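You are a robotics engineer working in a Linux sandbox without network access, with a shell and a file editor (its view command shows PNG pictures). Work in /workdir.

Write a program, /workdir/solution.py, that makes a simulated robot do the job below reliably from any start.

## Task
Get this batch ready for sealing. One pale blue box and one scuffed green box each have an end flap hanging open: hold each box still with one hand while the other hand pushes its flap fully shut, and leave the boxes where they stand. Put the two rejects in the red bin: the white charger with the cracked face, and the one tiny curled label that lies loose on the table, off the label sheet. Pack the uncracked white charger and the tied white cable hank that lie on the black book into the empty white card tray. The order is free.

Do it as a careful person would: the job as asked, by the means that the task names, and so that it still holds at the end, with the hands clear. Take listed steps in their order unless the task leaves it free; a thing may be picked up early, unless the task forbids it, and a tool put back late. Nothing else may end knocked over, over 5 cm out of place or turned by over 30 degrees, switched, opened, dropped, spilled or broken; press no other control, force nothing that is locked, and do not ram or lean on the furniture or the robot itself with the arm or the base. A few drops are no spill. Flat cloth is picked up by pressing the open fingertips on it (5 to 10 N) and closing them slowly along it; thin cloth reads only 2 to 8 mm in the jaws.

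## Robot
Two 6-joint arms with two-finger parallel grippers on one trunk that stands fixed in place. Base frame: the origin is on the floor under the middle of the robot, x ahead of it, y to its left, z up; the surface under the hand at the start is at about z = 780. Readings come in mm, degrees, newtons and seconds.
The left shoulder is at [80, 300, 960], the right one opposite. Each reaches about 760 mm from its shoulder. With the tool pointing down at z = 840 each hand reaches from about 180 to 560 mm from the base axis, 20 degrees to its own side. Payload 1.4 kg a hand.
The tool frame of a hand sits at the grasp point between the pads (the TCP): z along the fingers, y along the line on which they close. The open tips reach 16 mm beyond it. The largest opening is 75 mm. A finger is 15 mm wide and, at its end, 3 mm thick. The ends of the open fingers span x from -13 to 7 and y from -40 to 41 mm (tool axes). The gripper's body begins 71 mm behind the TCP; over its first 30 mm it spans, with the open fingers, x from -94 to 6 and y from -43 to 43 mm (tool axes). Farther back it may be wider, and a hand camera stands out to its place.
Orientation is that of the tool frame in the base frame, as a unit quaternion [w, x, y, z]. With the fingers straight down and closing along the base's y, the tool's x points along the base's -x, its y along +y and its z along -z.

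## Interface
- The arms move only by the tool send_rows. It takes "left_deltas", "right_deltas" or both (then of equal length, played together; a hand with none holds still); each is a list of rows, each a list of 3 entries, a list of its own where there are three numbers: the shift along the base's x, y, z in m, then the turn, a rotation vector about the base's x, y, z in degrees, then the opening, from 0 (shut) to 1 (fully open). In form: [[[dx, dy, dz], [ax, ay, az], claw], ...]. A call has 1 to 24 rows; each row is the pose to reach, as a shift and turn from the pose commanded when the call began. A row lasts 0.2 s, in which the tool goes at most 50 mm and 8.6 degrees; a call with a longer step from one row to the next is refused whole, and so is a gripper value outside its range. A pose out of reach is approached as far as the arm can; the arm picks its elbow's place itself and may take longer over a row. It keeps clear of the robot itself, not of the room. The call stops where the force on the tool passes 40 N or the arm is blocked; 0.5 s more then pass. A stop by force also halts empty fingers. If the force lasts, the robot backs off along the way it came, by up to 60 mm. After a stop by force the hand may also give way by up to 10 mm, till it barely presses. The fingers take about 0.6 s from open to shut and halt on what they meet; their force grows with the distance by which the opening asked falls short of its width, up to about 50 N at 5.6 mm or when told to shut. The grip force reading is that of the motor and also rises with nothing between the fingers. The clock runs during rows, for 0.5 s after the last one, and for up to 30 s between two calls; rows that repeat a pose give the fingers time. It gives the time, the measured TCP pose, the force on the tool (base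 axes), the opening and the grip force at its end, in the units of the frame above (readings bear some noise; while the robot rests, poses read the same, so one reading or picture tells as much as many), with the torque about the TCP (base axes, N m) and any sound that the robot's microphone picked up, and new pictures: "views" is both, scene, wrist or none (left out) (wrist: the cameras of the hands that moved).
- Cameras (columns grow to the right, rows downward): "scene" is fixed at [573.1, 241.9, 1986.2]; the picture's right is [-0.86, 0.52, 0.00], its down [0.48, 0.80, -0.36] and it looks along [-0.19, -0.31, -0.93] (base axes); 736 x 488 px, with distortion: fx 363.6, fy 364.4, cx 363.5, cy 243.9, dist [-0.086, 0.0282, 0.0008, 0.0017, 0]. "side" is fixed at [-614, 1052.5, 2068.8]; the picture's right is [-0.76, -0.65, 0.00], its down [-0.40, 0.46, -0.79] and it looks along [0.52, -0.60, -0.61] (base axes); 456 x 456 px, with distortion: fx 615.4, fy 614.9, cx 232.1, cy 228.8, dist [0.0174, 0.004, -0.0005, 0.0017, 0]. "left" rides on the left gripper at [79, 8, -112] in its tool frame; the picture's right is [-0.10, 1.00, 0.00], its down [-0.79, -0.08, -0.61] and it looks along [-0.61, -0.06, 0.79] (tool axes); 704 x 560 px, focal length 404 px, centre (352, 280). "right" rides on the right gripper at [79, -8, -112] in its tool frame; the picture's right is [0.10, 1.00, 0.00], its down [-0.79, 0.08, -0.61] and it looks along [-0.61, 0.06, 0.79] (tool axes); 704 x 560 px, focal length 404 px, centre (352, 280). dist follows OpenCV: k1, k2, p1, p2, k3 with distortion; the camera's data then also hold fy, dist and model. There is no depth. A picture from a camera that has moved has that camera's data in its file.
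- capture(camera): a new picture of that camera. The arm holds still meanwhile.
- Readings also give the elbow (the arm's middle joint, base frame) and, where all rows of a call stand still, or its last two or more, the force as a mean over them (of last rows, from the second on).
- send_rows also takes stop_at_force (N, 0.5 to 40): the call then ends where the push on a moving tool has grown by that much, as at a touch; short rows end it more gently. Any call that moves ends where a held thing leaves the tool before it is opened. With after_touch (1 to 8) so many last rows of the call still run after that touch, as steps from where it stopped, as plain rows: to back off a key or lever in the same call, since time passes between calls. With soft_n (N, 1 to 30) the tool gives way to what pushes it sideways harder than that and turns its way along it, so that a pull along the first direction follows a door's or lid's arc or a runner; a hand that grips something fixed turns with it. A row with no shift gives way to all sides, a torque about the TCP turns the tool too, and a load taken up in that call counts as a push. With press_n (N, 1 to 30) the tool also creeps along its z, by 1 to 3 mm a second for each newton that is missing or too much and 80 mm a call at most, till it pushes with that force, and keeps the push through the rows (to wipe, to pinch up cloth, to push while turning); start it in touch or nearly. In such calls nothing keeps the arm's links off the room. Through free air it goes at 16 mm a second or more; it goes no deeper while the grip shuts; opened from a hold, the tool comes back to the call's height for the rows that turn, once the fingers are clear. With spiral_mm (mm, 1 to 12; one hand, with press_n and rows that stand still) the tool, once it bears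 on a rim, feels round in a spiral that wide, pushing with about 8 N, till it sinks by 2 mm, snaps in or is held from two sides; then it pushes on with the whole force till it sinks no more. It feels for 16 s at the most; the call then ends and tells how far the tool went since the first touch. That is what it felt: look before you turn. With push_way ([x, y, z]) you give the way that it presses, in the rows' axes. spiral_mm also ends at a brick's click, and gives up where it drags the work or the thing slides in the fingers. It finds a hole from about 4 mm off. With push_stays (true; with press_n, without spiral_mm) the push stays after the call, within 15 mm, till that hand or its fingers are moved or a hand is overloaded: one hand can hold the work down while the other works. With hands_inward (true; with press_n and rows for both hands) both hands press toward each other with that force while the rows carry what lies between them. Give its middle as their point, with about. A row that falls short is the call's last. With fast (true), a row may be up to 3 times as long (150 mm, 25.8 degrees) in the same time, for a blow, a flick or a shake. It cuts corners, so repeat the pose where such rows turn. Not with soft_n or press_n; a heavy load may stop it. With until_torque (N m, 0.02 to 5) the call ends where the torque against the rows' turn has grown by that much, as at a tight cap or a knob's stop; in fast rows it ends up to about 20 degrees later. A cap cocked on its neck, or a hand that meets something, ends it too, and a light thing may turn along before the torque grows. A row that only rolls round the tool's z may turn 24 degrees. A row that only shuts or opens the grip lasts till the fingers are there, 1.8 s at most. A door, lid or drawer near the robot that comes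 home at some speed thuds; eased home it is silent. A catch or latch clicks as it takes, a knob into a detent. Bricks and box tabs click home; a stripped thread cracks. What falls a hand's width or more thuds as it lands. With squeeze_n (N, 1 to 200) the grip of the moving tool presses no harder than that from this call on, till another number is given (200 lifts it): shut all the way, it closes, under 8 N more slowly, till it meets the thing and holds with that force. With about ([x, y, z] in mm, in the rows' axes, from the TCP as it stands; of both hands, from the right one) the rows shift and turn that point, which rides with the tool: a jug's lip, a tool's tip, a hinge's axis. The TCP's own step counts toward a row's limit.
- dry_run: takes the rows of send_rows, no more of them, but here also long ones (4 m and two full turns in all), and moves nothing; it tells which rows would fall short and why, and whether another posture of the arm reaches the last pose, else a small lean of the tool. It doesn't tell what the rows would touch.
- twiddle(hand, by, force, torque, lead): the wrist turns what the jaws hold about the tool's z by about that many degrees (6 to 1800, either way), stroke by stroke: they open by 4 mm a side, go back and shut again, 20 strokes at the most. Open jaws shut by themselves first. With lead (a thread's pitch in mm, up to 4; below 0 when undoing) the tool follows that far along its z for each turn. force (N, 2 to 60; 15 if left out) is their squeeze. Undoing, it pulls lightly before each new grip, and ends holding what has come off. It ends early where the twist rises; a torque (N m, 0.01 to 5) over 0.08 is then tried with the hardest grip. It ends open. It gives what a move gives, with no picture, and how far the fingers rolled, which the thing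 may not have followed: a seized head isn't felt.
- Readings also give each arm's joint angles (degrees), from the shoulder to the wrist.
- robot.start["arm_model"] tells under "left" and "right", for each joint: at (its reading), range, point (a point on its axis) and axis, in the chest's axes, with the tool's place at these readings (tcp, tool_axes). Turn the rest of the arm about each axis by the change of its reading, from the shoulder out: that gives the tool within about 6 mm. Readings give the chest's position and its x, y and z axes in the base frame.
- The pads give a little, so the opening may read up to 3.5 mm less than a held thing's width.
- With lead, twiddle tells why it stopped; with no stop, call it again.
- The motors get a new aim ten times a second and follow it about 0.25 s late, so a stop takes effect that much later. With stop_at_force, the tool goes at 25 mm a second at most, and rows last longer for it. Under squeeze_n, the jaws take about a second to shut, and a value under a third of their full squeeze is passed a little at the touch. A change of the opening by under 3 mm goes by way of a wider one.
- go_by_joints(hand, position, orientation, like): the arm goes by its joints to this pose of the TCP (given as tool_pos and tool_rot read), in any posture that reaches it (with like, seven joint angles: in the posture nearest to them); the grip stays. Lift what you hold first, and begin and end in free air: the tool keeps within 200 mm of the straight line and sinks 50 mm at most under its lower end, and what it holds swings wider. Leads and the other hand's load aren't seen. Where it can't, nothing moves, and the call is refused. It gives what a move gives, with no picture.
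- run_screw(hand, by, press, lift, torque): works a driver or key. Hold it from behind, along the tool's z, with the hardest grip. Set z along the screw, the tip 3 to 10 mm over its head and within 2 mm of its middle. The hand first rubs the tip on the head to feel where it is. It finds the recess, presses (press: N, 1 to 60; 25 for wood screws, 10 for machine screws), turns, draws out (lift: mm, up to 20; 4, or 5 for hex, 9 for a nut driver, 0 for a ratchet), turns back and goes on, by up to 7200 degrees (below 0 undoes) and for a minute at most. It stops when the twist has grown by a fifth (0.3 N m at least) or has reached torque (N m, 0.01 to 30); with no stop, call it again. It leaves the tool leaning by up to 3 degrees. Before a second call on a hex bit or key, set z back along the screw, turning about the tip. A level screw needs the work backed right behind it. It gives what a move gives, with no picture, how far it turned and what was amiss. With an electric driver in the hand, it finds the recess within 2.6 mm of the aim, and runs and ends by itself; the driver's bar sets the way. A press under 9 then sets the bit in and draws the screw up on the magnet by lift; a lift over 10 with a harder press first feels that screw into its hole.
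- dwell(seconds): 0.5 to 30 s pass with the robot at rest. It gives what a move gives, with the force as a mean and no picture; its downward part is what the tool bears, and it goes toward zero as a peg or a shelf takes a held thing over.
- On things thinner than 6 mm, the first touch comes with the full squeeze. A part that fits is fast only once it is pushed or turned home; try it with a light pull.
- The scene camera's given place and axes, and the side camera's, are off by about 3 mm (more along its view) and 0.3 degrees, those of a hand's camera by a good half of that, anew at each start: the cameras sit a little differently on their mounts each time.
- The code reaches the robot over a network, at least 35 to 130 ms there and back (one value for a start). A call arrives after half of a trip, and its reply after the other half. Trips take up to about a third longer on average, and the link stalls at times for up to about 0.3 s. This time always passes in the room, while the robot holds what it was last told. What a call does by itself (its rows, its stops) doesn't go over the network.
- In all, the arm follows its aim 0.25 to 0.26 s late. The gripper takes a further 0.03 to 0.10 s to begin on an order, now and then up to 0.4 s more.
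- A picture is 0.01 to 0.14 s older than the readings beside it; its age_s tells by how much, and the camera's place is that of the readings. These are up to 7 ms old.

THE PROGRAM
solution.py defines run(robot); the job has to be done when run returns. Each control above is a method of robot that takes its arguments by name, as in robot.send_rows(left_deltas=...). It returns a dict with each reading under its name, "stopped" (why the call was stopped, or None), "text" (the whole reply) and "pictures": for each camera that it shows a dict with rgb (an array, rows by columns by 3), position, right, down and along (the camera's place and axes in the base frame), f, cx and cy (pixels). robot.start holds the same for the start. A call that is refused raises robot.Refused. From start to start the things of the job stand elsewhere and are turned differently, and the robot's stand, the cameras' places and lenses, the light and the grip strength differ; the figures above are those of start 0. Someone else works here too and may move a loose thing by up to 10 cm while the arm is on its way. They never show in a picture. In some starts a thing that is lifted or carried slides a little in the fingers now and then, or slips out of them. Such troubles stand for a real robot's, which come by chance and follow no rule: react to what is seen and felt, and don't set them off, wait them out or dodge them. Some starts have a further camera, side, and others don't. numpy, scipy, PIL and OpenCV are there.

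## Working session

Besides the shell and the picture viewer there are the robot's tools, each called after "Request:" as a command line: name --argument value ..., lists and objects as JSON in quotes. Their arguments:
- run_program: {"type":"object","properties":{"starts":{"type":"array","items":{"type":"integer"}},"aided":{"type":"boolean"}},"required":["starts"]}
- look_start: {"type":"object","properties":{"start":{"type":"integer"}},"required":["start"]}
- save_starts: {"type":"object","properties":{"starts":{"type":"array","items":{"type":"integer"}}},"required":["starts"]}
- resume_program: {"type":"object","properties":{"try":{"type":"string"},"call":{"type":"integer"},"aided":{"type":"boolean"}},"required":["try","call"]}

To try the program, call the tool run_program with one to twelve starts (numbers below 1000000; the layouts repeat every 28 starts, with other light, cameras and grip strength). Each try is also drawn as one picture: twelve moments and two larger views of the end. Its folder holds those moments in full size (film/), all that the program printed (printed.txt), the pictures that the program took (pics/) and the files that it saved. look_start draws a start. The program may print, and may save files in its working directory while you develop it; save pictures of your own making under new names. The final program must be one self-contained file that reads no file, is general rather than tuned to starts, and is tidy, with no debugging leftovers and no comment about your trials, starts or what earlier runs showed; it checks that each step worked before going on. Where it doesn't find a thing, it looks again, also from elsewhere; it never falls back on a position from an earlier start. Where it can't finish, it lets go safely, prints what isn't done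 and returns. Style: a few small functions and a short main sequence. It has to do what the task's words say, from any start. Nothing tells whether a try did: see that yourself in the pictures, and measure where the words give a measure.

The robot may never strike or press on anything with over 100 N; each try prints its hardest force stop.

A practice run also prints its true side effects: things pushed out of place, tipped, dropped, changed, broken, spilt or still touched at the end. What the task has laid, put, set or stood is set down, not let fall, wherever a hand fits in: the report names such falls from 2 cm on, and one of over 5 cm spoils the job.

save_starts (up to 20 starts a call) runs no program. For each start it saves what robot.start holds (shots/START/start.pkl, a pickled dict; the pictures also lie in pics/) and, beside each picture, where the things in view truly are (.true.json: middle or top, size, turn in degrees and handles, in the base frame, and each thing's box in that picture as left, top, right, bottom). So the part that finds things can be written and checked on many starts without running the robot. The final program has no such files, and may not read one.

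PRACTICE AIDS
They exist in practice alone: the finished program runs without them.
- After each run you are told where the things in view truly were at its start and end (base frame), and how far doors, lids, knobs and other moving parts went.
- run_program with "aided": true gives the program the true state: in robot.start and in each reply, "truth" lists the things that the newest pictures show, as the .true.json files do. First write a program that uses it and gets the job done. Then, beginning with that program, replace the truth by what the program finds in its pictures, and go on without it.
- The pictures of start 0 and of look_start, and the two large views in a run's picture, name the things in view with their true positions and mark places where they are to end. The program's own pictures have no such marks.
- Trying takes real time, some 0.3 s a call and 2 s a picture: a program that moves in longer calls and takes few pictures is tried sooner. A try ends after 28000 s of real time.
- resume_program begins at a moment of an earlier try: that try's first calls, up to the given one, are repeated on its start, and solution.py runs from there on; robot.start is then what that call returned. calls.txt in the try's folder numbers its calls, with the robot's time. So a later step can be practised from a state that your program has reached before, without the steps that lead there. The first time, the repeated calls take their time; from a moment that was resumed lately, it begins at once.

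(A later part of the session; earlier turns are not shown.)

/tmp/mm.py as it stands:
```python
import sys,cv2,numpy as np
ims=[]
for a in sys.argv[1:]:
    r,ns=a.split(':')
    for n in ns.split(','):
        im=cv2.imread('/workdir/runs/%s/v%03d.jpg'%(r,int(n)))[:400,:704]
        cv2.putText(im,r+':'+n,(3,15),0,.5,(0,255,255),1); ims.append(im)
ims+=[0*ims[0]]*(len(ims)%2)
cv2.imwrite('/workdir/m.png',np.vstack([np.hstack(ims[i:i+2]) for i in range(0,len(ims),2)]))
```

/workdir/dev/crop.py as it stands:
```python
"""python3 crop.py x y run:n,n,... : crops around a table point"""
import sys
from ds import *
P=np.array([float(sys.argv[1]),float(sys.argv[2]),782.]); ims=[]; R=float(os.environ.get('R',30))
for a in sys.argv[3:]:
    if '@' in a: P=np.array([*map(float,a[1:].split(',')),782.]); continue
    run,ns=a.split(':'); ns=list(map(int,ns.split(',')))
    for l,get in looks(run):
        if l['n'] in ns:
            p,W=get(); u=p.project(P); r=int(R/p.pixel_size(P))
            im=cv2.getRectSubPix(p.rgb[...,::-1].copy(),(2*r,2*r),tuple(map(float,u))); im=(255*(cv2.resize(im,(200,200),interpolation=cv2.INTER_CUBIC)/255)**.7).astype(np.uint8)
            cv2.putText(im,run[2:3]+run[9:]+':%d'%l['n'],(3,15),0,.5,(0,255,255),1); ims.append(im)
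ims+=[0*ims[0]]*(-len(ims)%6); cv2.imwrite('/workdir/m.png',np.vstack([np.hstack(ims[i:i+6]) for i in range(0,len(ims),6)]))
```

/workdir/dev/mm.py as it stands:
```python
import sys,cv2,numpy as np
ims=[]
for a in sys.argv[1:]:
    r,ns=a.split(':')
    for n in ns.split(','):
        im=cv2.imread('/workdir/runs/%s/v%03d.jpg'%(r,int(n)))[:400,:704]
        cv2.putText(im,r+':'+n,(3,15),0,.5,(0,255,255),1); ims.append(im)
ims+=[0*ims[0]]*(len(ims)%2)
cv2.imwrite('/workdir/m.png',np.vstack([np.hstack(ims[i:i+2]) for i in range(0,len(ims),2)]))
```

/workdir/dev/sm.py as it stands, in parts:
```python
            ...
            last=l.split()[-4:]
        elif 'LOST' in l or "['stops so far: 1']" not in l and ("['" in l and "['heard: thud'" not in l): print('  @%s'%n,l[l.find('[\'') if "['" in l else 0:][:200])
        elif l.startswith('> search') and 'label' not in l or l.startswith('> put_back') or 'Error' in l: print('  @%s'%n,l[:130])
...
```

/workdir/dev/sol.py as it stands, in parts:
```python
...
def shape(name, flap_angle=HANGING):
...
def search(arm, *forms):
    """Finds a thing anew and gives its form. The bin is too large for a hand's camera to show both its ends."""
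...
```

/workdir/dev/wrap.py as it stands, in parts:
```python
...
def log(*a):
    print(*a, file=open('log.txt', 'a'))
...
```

```bash
cd /workdir/dev; python3 - <<'E'
s=open('sm.py').read()
s=s.replace("""\"['stops so far: 1']\" not in l and""","""not re.search(r"\\['stops so far[^']*'\\]",l) and""")
open('sm.py','w').write(s)
E
grep -c "stops so far\[" sm.py; sed -n '/> pick_up right label/,/> set_down/p' ../runs/054_start110/log.txt | cut -c1-125 | head -32; grep "^> \|=lies\|=cl\|!!" ../runs/054_start110/log.txt | head -20;  sed -n '/> pick_up right label/,/> set_down/p' ../runs/054_start111/log.txt | cut -c1-125; python3 crop.py 478 -250 054_start111:38,41,43,50 054_start110:38,40,41,42,43,47,50 ; cp ../m.png /tmp/a.png; python3 mm.py 054_start111:72,50; python3 -c "
import cv2,numpy as np
a=cv2.imread('/tmp/a.png'); b=cv2.imread('/workdir/m.png'); a=np.pad(a,((0,0),(0,b.shape[1]-a.shape[1]),(0,0))); cv2.imwrite('/workdir/m.png',np.vstack([a,b]))"
```

```text
1
> pick_up right label bin @36
  plan_grasp right label [ 480.  -249.7  801. ] head 80 tilt -0 lean 0 w 32 cost 9 slack 17 0.4s
    37 118.7 r 14 [ 480.  -249.7  896. ] err [-0.5 -1.4  0.9] 1.1 F [1.4 0.7 1.3] w 32.5  
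  look 38 right True 1.00/22 jump [ 0.7 -0.5  0.4] 0.3
  best 38 label [ 476.7 -250.2  -90.8] 0.83 d [ 0.4  0.5 -1.2] 4.9s
    39 126.3 r 2 [ 480.4 -249.3  824.1] err [ 3.  -0.7  0. ] 0.4 F [0.  0.2 1.7] w 32.5  
  look 40 right False 0.00/0 jump [ 0.  0. -0.] 0.0
  best 40 label [ 476.1 -251.2  -87.6] 0.76 d [-0.6 -0.9  3.2] 6.3s
    41 134.1 r 1 [ 479.8 -250.   812.1] err [-1.6 -0.6 -1. ] 0.9 F [ 0.7 -0.9  1.5] w 32.5 G 
    42 135.2 r 1 [ 479.8 -250.   806.6] err [ 0.8 -0.1  0.7] 0.4 F [4.5 0.7 0.6] w 32.5 G 
    43 136.2 r 1 [ 479.8 -250.   801. ] err [0.8 0.2 1.8] 0.4 F [-1.5 -0.4  1.7] w 32.5 G 
  =lower 1.774338454304825
    44 138.8 r 1 [ 480.5 -249.8  802.8] err [ 5.1 -0.7  2.2] 1.3 F [1.7 0.  0. ] w 0.0 G ['stops so far: 1, the hardest at 40
    45 142.0 r 4 [ 479.8 -250.   896. ] err [-4.8 -1.6 -9. ] 1.7 F [ 2.3  0.1 -1.1] w 0.0  ['stops so far: 1, the hardest at 
    46 142.8 r 1 [ 479.8 -250.   896. ] err [-0.6 -0.1 -0.1] 0.3 F [-1.  -0.6 -1.8] w 0.0  ['stops so far: 1, the hardest at 
  look 47 right True 1.00/17 jump [0.2 0.  0.3] 0.1
  best 47 label [ 479.5 -250.3 -100.6] 0.47 d  6.6s
> set_down right bin @47
> pick_up right label face down bin @88
  plan_grasp right label face down [ 485.4 -249.8  799. ] head 8 tilt -0 lean 0 w 32 cost 6 slack 11 0.4s
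    89 302.5 r 10 [ 485.4 -249.8  894. ] err [-0.9  1.4  7. ] 1.1 F [-2.5 -0.1  0.1] w 31.6  ['stops so far: 1, the hardest a
    90 303.3 r 1 [ 485.4 -249.8  894. ] err [-2.3  0.1 -3.4] 0.5 F [-10.1  -0.6  -2.4] w 31.6  ['stops so far: 1, the hardest
  look 91 right True 0.89/75 jump [0.1 0.  0.4] 0.3
  best 91 label face down [ 481.4 -250.5   -3. ] 0.72 d [-4.  -0.6 79.2] 4.8s
  best 91 label face down [ 480.7 -251.5  -89.4] 0.68 d [-4.7 -1.7 -7.2] 1.0s
    92 312.0 r 2 [ 480.7 -251.5  818.8] err [4.9 0.5 4.7] 0.8 F [-0.5 -0.3  2.3] w 31.6  ['stops so far: 1, the hardest at 40
    93 312.8 r 1 [ 480.7 -251.5  818.8] err [-1.6 -0.2 -3.4] 0.5 F [-0.3 -0.6  0.8] w 31.6  ['stops so far: 1, the hardest at
  look 94 right True 0.86/28 jump [ 0.9  1.1 -0.8] 0.2
  best 94 label face down [ 485.9 -251.4  -96.2] 0.74 d [ 5.2  0.2 -6.8] 7.0s
    95 321.4 r 1 [ 485.9 -251.4  806.8] err [-4.  -0.9 -2.1] 1.0 F [-3.4  0.3 -0.1] w 31.6 G ['stops so far: 1, the hardest a
    96 322.2 r 1 [ 485.9 -251.4  804.7] err [ 0.   0.4 -0.3] 0.3 F [-4.5  0.2  0.9] w 31.6 G ['stops so far: 1, the hardest a
    97 323.1 r 1 [ 485.9 -251.4  802.9] err [ 1.6 -0.1  1. ] 0.5 F [-6.3 -1.1  0.4] w 31.6 G ['stops so far: 1, the hardest a
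> survey left @5
> survey right @19
> search right label label face down @30
> pick_up right label bin @36
> set_down right bin @47
  =clings False
  =lies_there False
  =lies_there False
> search right label label face down @68
> pick_up right label face down bin @88
> set_down right bin @102
  =clings False
  =lies_there True
> pick_up right cracked charger bin @123
> set_down right bin @138
  =lies_there True
> pick_up left charger tray @155
> set_down left tray @171
  =lies_there True
> pick_up left hank tray @189
> pick_up right label bin @38
  plan_grasp right label [ 478.4 -248.4  801.3] head 90 tilt -5 lean -0 w 32 cost 12 slack 19 0.3s
    39 119.7 r 17 [ 478.4 -243.8  896.3] err [ 4.9 -0.8  9.2] 2.0 F [-0.9  0.1  0.9] w 31.8  
    40 120.5 r 1 [ 478.4 -243.8  896.3] err [-0.8 -0.5 -1.4] 0.3 F [-6.1 -1.3  0.2] w 31.8  
  look 41 right True 1.00/16 jump [ 0.2 -0.1  0. ] 0.1
  best 41 label [ 475.3 -251.6  -88. ] 0.72 d [0.4 0.2 2. ] 4.4s
    42 127.5 r 2 [ 478.7 -248.1  824.4] err [1.  2.5 1.4] 0.4 F [0.2 0.6 1.4] w 31.8  
  look 43 right False 0.00/0 jump [0. 0. 0.] 0.0
  best 43 label [ 475.3 -253.1  -90.5] 0.74 d [ 0.  -1.5 -2.5] 5.9s
    44 135.0 r 1 [ 478.9 -249.8  812.4] err [ 0.6 -0.2 -2. ] 0.9 F [-4.3 -0.5  1.3] w 31.8 G 
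    45 135.8 r 1 [ 478.9 -249.8  806.8] err [-0.7 -0.4 -2.4] 0.1 F [-2.4 -1.1  1. ] w 31.8 G 
    46 136.6 r 1 [ 478.9 -249.8  801.3] err [-0.6 -0.4  1.5] 0.1 F [-3.  -0.2  0.9] w 31.8 G 
  =lower 1.4557746319204625
    47 139.0 r 1 [ 478.3 -250.2  802.8] err [ 3.   0.4 -0.3] 0.7 F [0.7 0.5 1. ] w 0.0 G 
    48 142.4 r 4 [ 478.9 -245.1  896.3] err [ -3.3  -3.7 -12. ] 2.1 F [ 0.7  0.4 -2.3] w 0.0  
    49 143.2 r 1 [ 478.9 -245.1  896.3] err [ 0.4 -0.7  1.5] 0.4 F [-0.7  0.4 -1.3] w 0.0  
  look 50 right True 1.00/20 jump [0.1 0.1 0.2] 0.1
  best 50 label [ 475.  -254.2   -9.4] 0.44 d  5.3s
> set_down right bin @50
```

View /workdir/m.png

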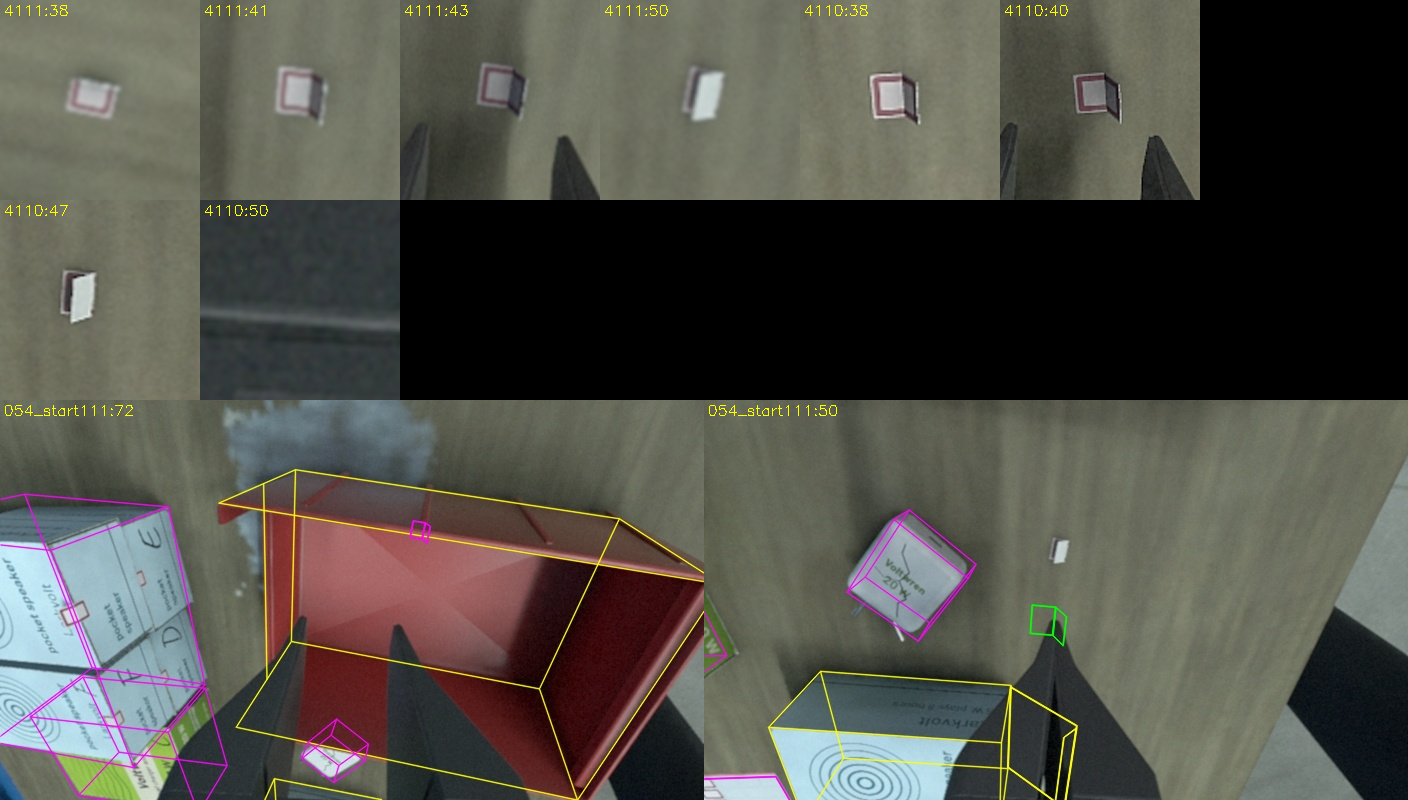

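```bash
cd /workdir/dev; cat > lg.py <<'E'
"""label grasps: python3 lg.py 047 051"""
import sys,glob,re,numpy as np
V=lambda s:np.array(s.split(),float)
for r in sys.argv[1:]:
  for d in sorted(glob.glob('/workdir/runs/%s_start*'%r),key=lambda s:int(s.split('start')[1])):
    L=open(d+'/log.txt').read().split('\n'); out=[]
    for i,l in enumerate(L):
        if l.startswith('> pick_up right label'):
            j=next((k for k in range(i+1,len(L)) if L[k].startswith(('  =lower','>','!!'))),None)
            if not L[j].startswith('  =lower'): out.append('-'); continue
            pl=[x for x in L[i:j] if x.startswith('  plan_grasp')][-1]; b=[x for x in L[i:j] if x.startswith('  best')]
            e0=V(re.search(r'err \[(.*?)\]',L[j-1])[1]); e=V(re.search(r'err \[(.*?)\]',L[j+1])[1]); after=next(x for x in L[j:] if x.startswith('  best'))
            out.append('%s %s ex%+.1f ez%+.1f | shut dx%+.1f dz%+.1f %s left %s'%(l.split(' @')[0][21:-4],re.search(r'head.*lean \S+',pl)[0],e0[0],e0[2],e[0],e[2],'STOP' if 'stopped' in L[j+1] else '',re.search(r'\] (0\.\d+)',after)[1]))
    c=''.join(l.split()[1][0] if 'lies' in l else 'c'*('True' in l) for l in L[:next((k for k,l in enumerate(L) if 'pick_up right cracked' in l),len(L))] if l.startswith(('  =lies','  =clings')))
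    print(d.split('/')[-1][:3],d.split('start')[1],' ;; '.join(out[:2]),c)
E
python3 lg.py 038 047 051 052 054; grep -h "curled stray label end turns" -o ../runs/054_start106/printed.txt | head -1; ls ../runs/054_start106
```

```text
038 37  head 81 tilt -5 lean -4 ex-0.5 ez-0.7 | shut dx+0.8 dz-0.8  left 0.35 T
038 42  head 110 tilt -0 lean 0 ex-0.1 ez-1.5 | shut dx+1.6 dz+0.0  left 0.36 FF
038 44  head 92 tilt -0 lean 0 ex-0.5 ez-0.8 | shut dx+2.6 dz-0.2  left 0.41 T
038 46  head -90 tilt 15 lean 0 ex-0.3 ez-1.7 | shut dx+2.0 dz-0.6  left 0.42 T
038 47  head 89 tilt -0 lean 0 ex-0.3 ez-0.0 | shut dx+1.8 dz-0.8  left 0.40 T
038 48  head 91 tilt -0 lean 0 ex-1.0 ez-0.1 | shut dx+1.8 dz-0.6  left 0.39 ;;  head 110 tilt -15 lean -4 ex-0.5 ez+0.9 | shut dx-1.5 dz-4.3  left 0.68 FFFFFFFF
038 49  head 91 tilt -0 lean 0 ex-0.5 ez+0.4 | shut dx+1.7 dz-1.2  left 0.39 T
038 59  head 91 tilt -0 lean 0 ex-0.8 ez-0.9 | shut dx+2.6 dz-0.7  left 0.40 T
047 42  head 108 tilt -0 lean 0 ex-0.5 ez-0.5 | shut dx+1.5 dz-0.1  left 0.36 T
047 48  head 90 tilt -0 lean 0 ex+0.1 ez-0.4 | shut dx+0.6 dz-0.7  left 0.39 T
047 50  head -90 tilt -0 lean 0 ex-0.6 ez-0.1 | shut dx+1.9 dz-0.3  left 0.41 T
047 51  head 91 tilt -0 lean 0 ex+0.4 ez+0.9 | shut dx+0.3 dz-1.9  left 0.39 T
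047 52  head 92 tilt -0 lean 0 ex-0.5 ez-0.4 | shut dx+2.3 dz-0.4  left 0.38 T
047 53  head 92 tilt -0 lean 0 ex-0.1 ez-0.1 | shut dx-3.0 dz-4.2  left 0.71 ;;  head 90 tilt -0 lean 0 ex+0.9 ez+0.9 | shut dx-1.5 dz-2.5  left 0.71 FFFFFFFFFFFF
047 54  head 81 tilt -0 lean 0 ex-0.6 ez+0.8 | shut dx+2.8 dz-1.2  left 0.37 T
047 55  head 90 tilt -5 lean 0 ex-1.0 ez+0.6 | shut dx+2.4 dz+0.2  left 0.39 FT
051 37  head 90 tilt -5 lean -4 ex+0.1 ez-0.7 | shut dx-1.3 dz-2.4  left 0.36 T
051 53  head 90 tilt -0 lean 0 ex-1.6 ez-2.8 | shut dx-2.1 dz+0.6  left 0.37 T
051 56 - ;; - 
051 57  head 89 tilt -0 lean 0 ex-1.4 ez-2.1 | shut dx-1.4 dz+0.2  left 0.40 ;;  head -19 tilt 45 lean 0 ex-1.5 ez-1.6 | shut dx+2.7 dz+1.0  left 0.45 FFT
051 58 - ;; - 
051 60  head 89 tilt -0 lean 0 ex-0.8 ez+1.5 | shut dx-1.9 dz+0.9  left 0.41 T
051 61 - ;; - T
051 62  head -90 tilt -0 lean 0 ex-0.2 ez-1.8 | shut dx+0.1 dz+0.5  left 0.44 FFFFFFFFFFFFFFFF
052 56  head 91 tilt -0 lean 0 ex+0.8 ez-0.3 | shut dx-4.5 dz-2.4  left 0.24 FT
052 57  head 89 tilt -0 lean 0 ex+0.7 ez+0.1 | shut dx-1.6 dz-0.0  left 0.24 ;;  face down head -32 tilt 40 lean 4 ex-0.8 ez-1.5 | shut dx+0.5 dz-1.6  left 0.71 FF
052 58  head 90 tilt -0 lean 0 ex+0.3 ez+0.2 | shut dx-3.3 dz-0.5  left 0.25 T
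052 62  head -90 tilt -0 lean 0 ex+0.0 ez-0.3 | shut dx-2.6 dz-0.2  left 0.20 ;;  face down head -59 tilt 30 lean 4 ex+0.1 ez+0.5 | shut dx+1.8 dz-1.6  left 0.59 FF
052 69  head 86 tilt -0 lean 0 ex-1.1 ez-1.6 | shut dx-1.8 dz-1.5  left 0.24 T
052 85  head 88 tilt -0 lean 0 ex+1.0 ez-0.4 | shut dx+1.1 dz+0.8  left 0.22 ;;  face down head -41 tilt 40 lean 4 ex-1.2 ez-0.1 | shut dx+1.4 dz-1.4  left 0.73 FF
054 106  head -90 tilt -0 lean 0 ex+0.4 ez+0.0 | shut dx-3.4 dz-1.9  left 0.27 T
054 107  head 89 tilt -0 lean 0 ex-0.3 ez-1.4 | shut dx-3.6 dz-1.4  left 0.25 T
054 108  head 88 tilt -0 lean 0 ex+0.1 ez-1.0 | shut dx-2.8 dz-0.9  left 0.26 T
054 109  head 88 tilt -0 lean 0 ex+0.1 ez-0.6 | shut dx-1.6 dz-0.3  left 0.25 T
054 110  head 80 tilt -0 lean 0 ex+0.8 ez+1.8 | shut dx+5.1 dz+2.2 STOP left 0.47 ;;  face down head 8 tilt -0 lean 0 ex+1.4 ez+1.8 | shut dx+0.3 dz-2.0  left 0.45 FFT
054 111  head 90 tilt -5 lean -0 ex-0.6 ez+1.5 | shut dx+3.0 dz-0.3  left 0.44 T
054 113  head 90 tilt -0 lean 0 ex-0.1 ez+0.1 | shut dx-2.6 dz-3.1  left 0.26 FT
054 118  head -90 tilt -0 lean 0 ex+0.7 ez+0.5 | shut dx-1.8 dz-0.9  left 0.22 FT
calls.txt
film
film.png
log.txt
looks.pkl
pics
printed.txt
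solution.py
v005.jpg
v008.jpg
v010.jpg
v013.jpg
v016.jpg
v022.jpg
v025.jpg
v027.jpg
v029.jpg
v034.jpg
v036.jpg
v038.jpg
v044.jpg
v047.jpg
v050.jpg
v063.jpg
v066.jpg
v069.jpg
v077.jpg
v080.jpg
v083.jpg
v098.jpg
v102.jpg
v105.jpg
v112.jpg
v115.jpg
v118.jpg
v126.jpg
v129.jpg
v132.jpg
v141.jpg
v143.jpg
v145.jpg
v153.jpg
v156.jpg
v158.jpg
v167.jpg
v174.jpg
v177.jpg
v180.jpg
v184.jpg
v197.jpg
v206.jpg
v209.jpg
v211.jpg
v215.jpg
v230.jpg
```

```bash
cd /workdir; wc src/*; cat src/g_job.py
```

```text
  298  1763 12565 src/a_geo.py
  219  1441 11127 src/b_vis.py
  231  1404 11592 src/c_est.py
  324  2277 16577 src/d_plan.py
  169   855  7581 src/e_arm.py
  202  1171  9345 src/f_find.py
  250  1177  9826 src/g_job.py
 1693 10088 78613 total
# ---------------------------------------------------------------- the jobs

def follow(plan, before, after):
    """A plan carried along with its thing from one place to another."""
    spin = rot('z', after[2] - before[2])
    return plan._replace(poses=[(spin @ (position - (*before[:2], 0)) + (*after[:2], 0), spin @ axes)
                                for position, axes in plan.poses])


def approach(arm, name, planner):
    """Goes over a thing and looks, anew if it has moved; gives a plan that fits its place."""
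    places = arm.world.places
    for _ in range(4):
        before, plan = places[name], planner()
        arm.travel(plan.poses[0], plan.width)
        if not sight(arm, name):
            search(arm, name)
        elif apart(before, places[name]) < 9:
            return follow(plan, before, places[name])
    raise Trouble('the %s does not show at one place' % name)


def close_in(arm, name, plan):
    """Comes down to just over a thing and aims once more."""
    before = arm.world.places[name]
    arm.way_down = plan.poses[:2]
    arm.move(plan.poses[:2], 10)
    arm.settle(plan.poses[1], 4)
    if not sight(arm, name, close=True) or apart(before, arm.world.places[name]) > 9:
        raise Trouble('the %s is no longer where it was' % name)
    return follow(plan, before, arm.world.places[name])


def lower(arm, plan):
    """Comes down the last part of a plan till the hand is held up; gives the height still to go."""
    arm.way_down = plan.poses
    for pose in plan.poses[2:]:
        if arm.creep(pose, -UP, 28, stop_at_force=22) > 6:
            break
    return arm.pose[0][2] - plan.poses[-1][0][2]


def taken(arm, name, plan):
    """The thing as it sits in the shut jaws, squared and centred by them."""
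    position, axes = arm.pose
    origin, own = (arm.world.point(name) - position) @ axes, axes.T @ rot('z', arm.world.places[name][2])
    across_jaws = own[:, abs(own[1]).argmax()]
    square = turn(np.degrees(np.cross(across_jaws, (0, np.sign(across_jaws[1]), 0))))
    middle = own[:, 2] * size(name)[2] / 2
    return Load(name, (origin + middle) * (1, 0, 1) - square @ middle, square @ own, plan)


def pick_up(arm, name, container):
    world = arm.world
    plan = approach(arm, name, lambda: plan_grasp(arm, name, tilt_for(world, arm.hand, container)))
    plan = close_in(arm, name, plan)
    if lower(arm, plan) > 6:
        raise Trouble('the fingers met something over the %s' % name)
    arm.grip(0, 2 if 'label' in name else 200)
    if not -13 < arm.width - GRIP_WIDTH[name] < 9:
        arm.grip(plan.width)
        world.lose(name, world.places[name])
        raise Trouble('the jaws did not close on the %s' % name)
    arm.load = taken(arm, name, plan)
    place = world.places.pop(name)
    arm.leave()
    if find(world, arm.look(), name, around(place, 30)):
        arm.load = None
        raise Trouble('the %s stayed behind' % name)


def wipe_off(arm, load):
    """A label may cling to a pad: the open fingers touch the ground, and take it again if it still does."""
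    position, axes = arm.pose
    arm.send([(position - 11 * UP, axes)], 4.5)
    arm.move([(position + 45 * UP, axes)], 8)
    arm.settle((position + 45 * UP, axes), 6)
    if clings(arm.capture(), arm.width):
        arm.grip(0, 2)
        arm.load = load
        raise Trouble('the label clings to a finger')


def let_go(arm, width):
    (position, axes), load = arm.pose, arm.load
    arm.load = None
    arm.grip(width)
    if 'label' in load.name:
        wipe_off(arm, load)
    arm.world.put(load.name, (*(position + axes @ load.origin)[:2], azimuth(axes @ load.axes[:, 0])))
    arm.leave()


def set_down(arm, container):
    plan = approach(arm, container, lambda: plan_set_down(arm, container))
    plan = close_in(arm, container, plan)
    if lower(arm, plan) > 13:
        search(arm, container)
        raise Trouble('the hand met something over the %s' % container)
    let_go(arm, plan.width)


def check_inside(arm, name, container):
    """Looks for a thing in its container, from where the hand is and then from a better place."""
    world = arm.world
    if not lies_there(world, arm.look(), name, container):
        arm.travel(plan_view(arm, world.point(name)), 75)
        if not lies_there(world, arm.look(), name, container):
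            world.lose(name, world.places[name])
            raise Trouble('the %s does not show in the %s' % (name, container))


def put_back(arm):
    """Sets what a hand still holds down where it was taken."""
    plan = arm.load.plan
    arm.travel(plan.poses[0])
    arm.move(plan.poses[:2], 10)
    lower(arm, plan)
    let_go(arm, plan.width)


def carry(arm, thing, container):
    world = arm.world
    if container not in world.places:
        search(arm, container)
    known = [arm.load.name] if arm.load else [form for form in FORMS[thing] if form in world.places]
    name = known[0] if known else search(arm, *FORMS[thing])
    if not world.holds(container, name):
        if not arm.load:
            pick_up(arm, name, container)
        set_down(arm, container)
    check_inside(arm, name, container)


def room_for(arm, plan):
    return swept(arm, plan.poses[:2] + plan.poses[2::4], plan.width)


def roles(arms, name):
    """The arm that pushes a flap, and the room that it leaves to the one that holds the box."""
    options = []
    for pusher, hold_first in itertools.product(arms, (False, True)):
        holder = pusher.other
        with suppress(Trouble):
            spared = room_for(holder, plan_hold(holder, name)) if hold_first else None
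            push = plan_push(pusher, name, spared)
            hold = plan_hold(holder, name, room_for(pusher, push))
            options.append((push.cost + hold.cost, pusher, room_for(holder, hold)))
    if not options:
        raise Trouble('the two hands do not fit at the %s' % name)
    return min(options, key=lambda option: option[0])[1:]


def hold_down(arm, name, other):
    """Presses on a box's top and keeps the push."""
    _, (position, axes), beyond = close_in(arm, name, approach(arm, name, lambda: plan_hold(arm, name, other))).poses
    touch = position - HOVER * UP, axes
    arm.press(touch, beyond)
    if abs(arm.pose[0][2] - touch[0][2]) > 8 or arm.reply[arm.hand + '_ft_force'][2] < 5 or not arm.preload:
        raise Trouble('the %s hand does not bear on the %s' % (arm.hand, name))


def push_home(arm, name, plan):
    """Pushes a flap along its arc till the box holds the fingers up, and draws back."""
    inward = rot('z', arm.world.places[name][2])[:, 1]
    for part in np.array_split(range(2, len(plan.poses)), 5):
        if not arm.other.preload:
            raise Trouble('the %s is no longer held' % name)
        arm.move([plan.poses[i] for i in part], 5)
    position, axes = plan.poses[-1]
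    short = arm.creep((position + 6 * inward, axes), inward, 25)
    arm.settle((position - 15 * inward + 5 * UP, axes), 9)
    arm.leave()
    if short > 10:
        raise Trouble('the flap of the %s did not go home' % name)


def shut_flap(arms, name):
    world = arms[0].world
    if name not in world.places:
        search(arms[0], name)
    park(*arms)
    pusher, spared = roles(arms, name)
    holder = pusher.other
    plan = approach(pusher, name, lambda: plan_push(pusher, name, spared))
    before = world.places[name]
    hold_down(holder, name, room_for(pusher, plan))
    if apart(before, world.places[name]) > 9:
        raise Trouble('the %s has moved' % name)
    push_home(pusher, name, close_in(pusher, name, follow(plan, before, world.places[name])))
    world.flaps[name] = 0
    world.forget(world.slot[name], .95)
    shut = shows_shut(world, pusher.look(), name)
    holder.leave()
    if not shut:
        world.flaps[name] = HANGING
        raise Trouble('the flap of the %s does not show shut' % name)


def attempt(arms, job, *arguments):
    """Tries a job a few times, and ends with empty hands; tells what went wrong, if it failed."""
    for _ in range(4):
        try:
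            return job(*arguments)
        except (Trouble, arms[0].robot.Refused) as trouble:
            reason = trouble
        for arm in sorted(arms, key=lambda arm: arm.preload is not None):
            with suppress(Trouble):
                arm.leave()
        if isinstance(reason, Missing):
            break
    for arm in arms:
        if arm.load:
            with suppress(Trouble):
                put_back(arm)
    return reason


def get_to_know(robot, left, right):
    """Clears the view, finds the things and learns the arms' errors."""
    world = left.world
    for arm in (left, right):
        arm.rise(95)
    park(left, right)
    picture = overview(robot, world)
    first = survey(left)
    for name in ('charger', 'hank') * ('book' in world.places):
        find(world, first, name, around(world.places['book'], 130))
    find(world, picture, 'cracked charger', TABLE_AREA)
    park(left)
    survey(right)


def run(robot):
    world = World()
    arms = left, right = Arm(robot, world, 'left'), Arm(robot, world, 'right')
    left.other, right.other = right, left
    get_to_know(robot, left, right)
    jobs = {'bin the label': (carry, right, 'label', 'bin'),
            'bin the cracked charger': (carry, right, 'cracked charger', 'bin'),
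            'pack the charger': (carry, left, 'charger', 'tray'),
            'pack the hank': (carry, left, 'hank', 'tray'),
            'shut the blue box': (shut_flap, arms, 'blue box'),
            'shut the green box': (shut_flap, arms, 'green box')}
    undone = dict.fromkeys(jobs, 'not begun')
    for _ in range(2):
        undone = {task: reason for task in undone if (reason := attempt(arms, *jobs[task]))}
    park(left, right)
    for task, reason in undone.items():
        print('Not done: %s, since %s.' % (task, reason))
```

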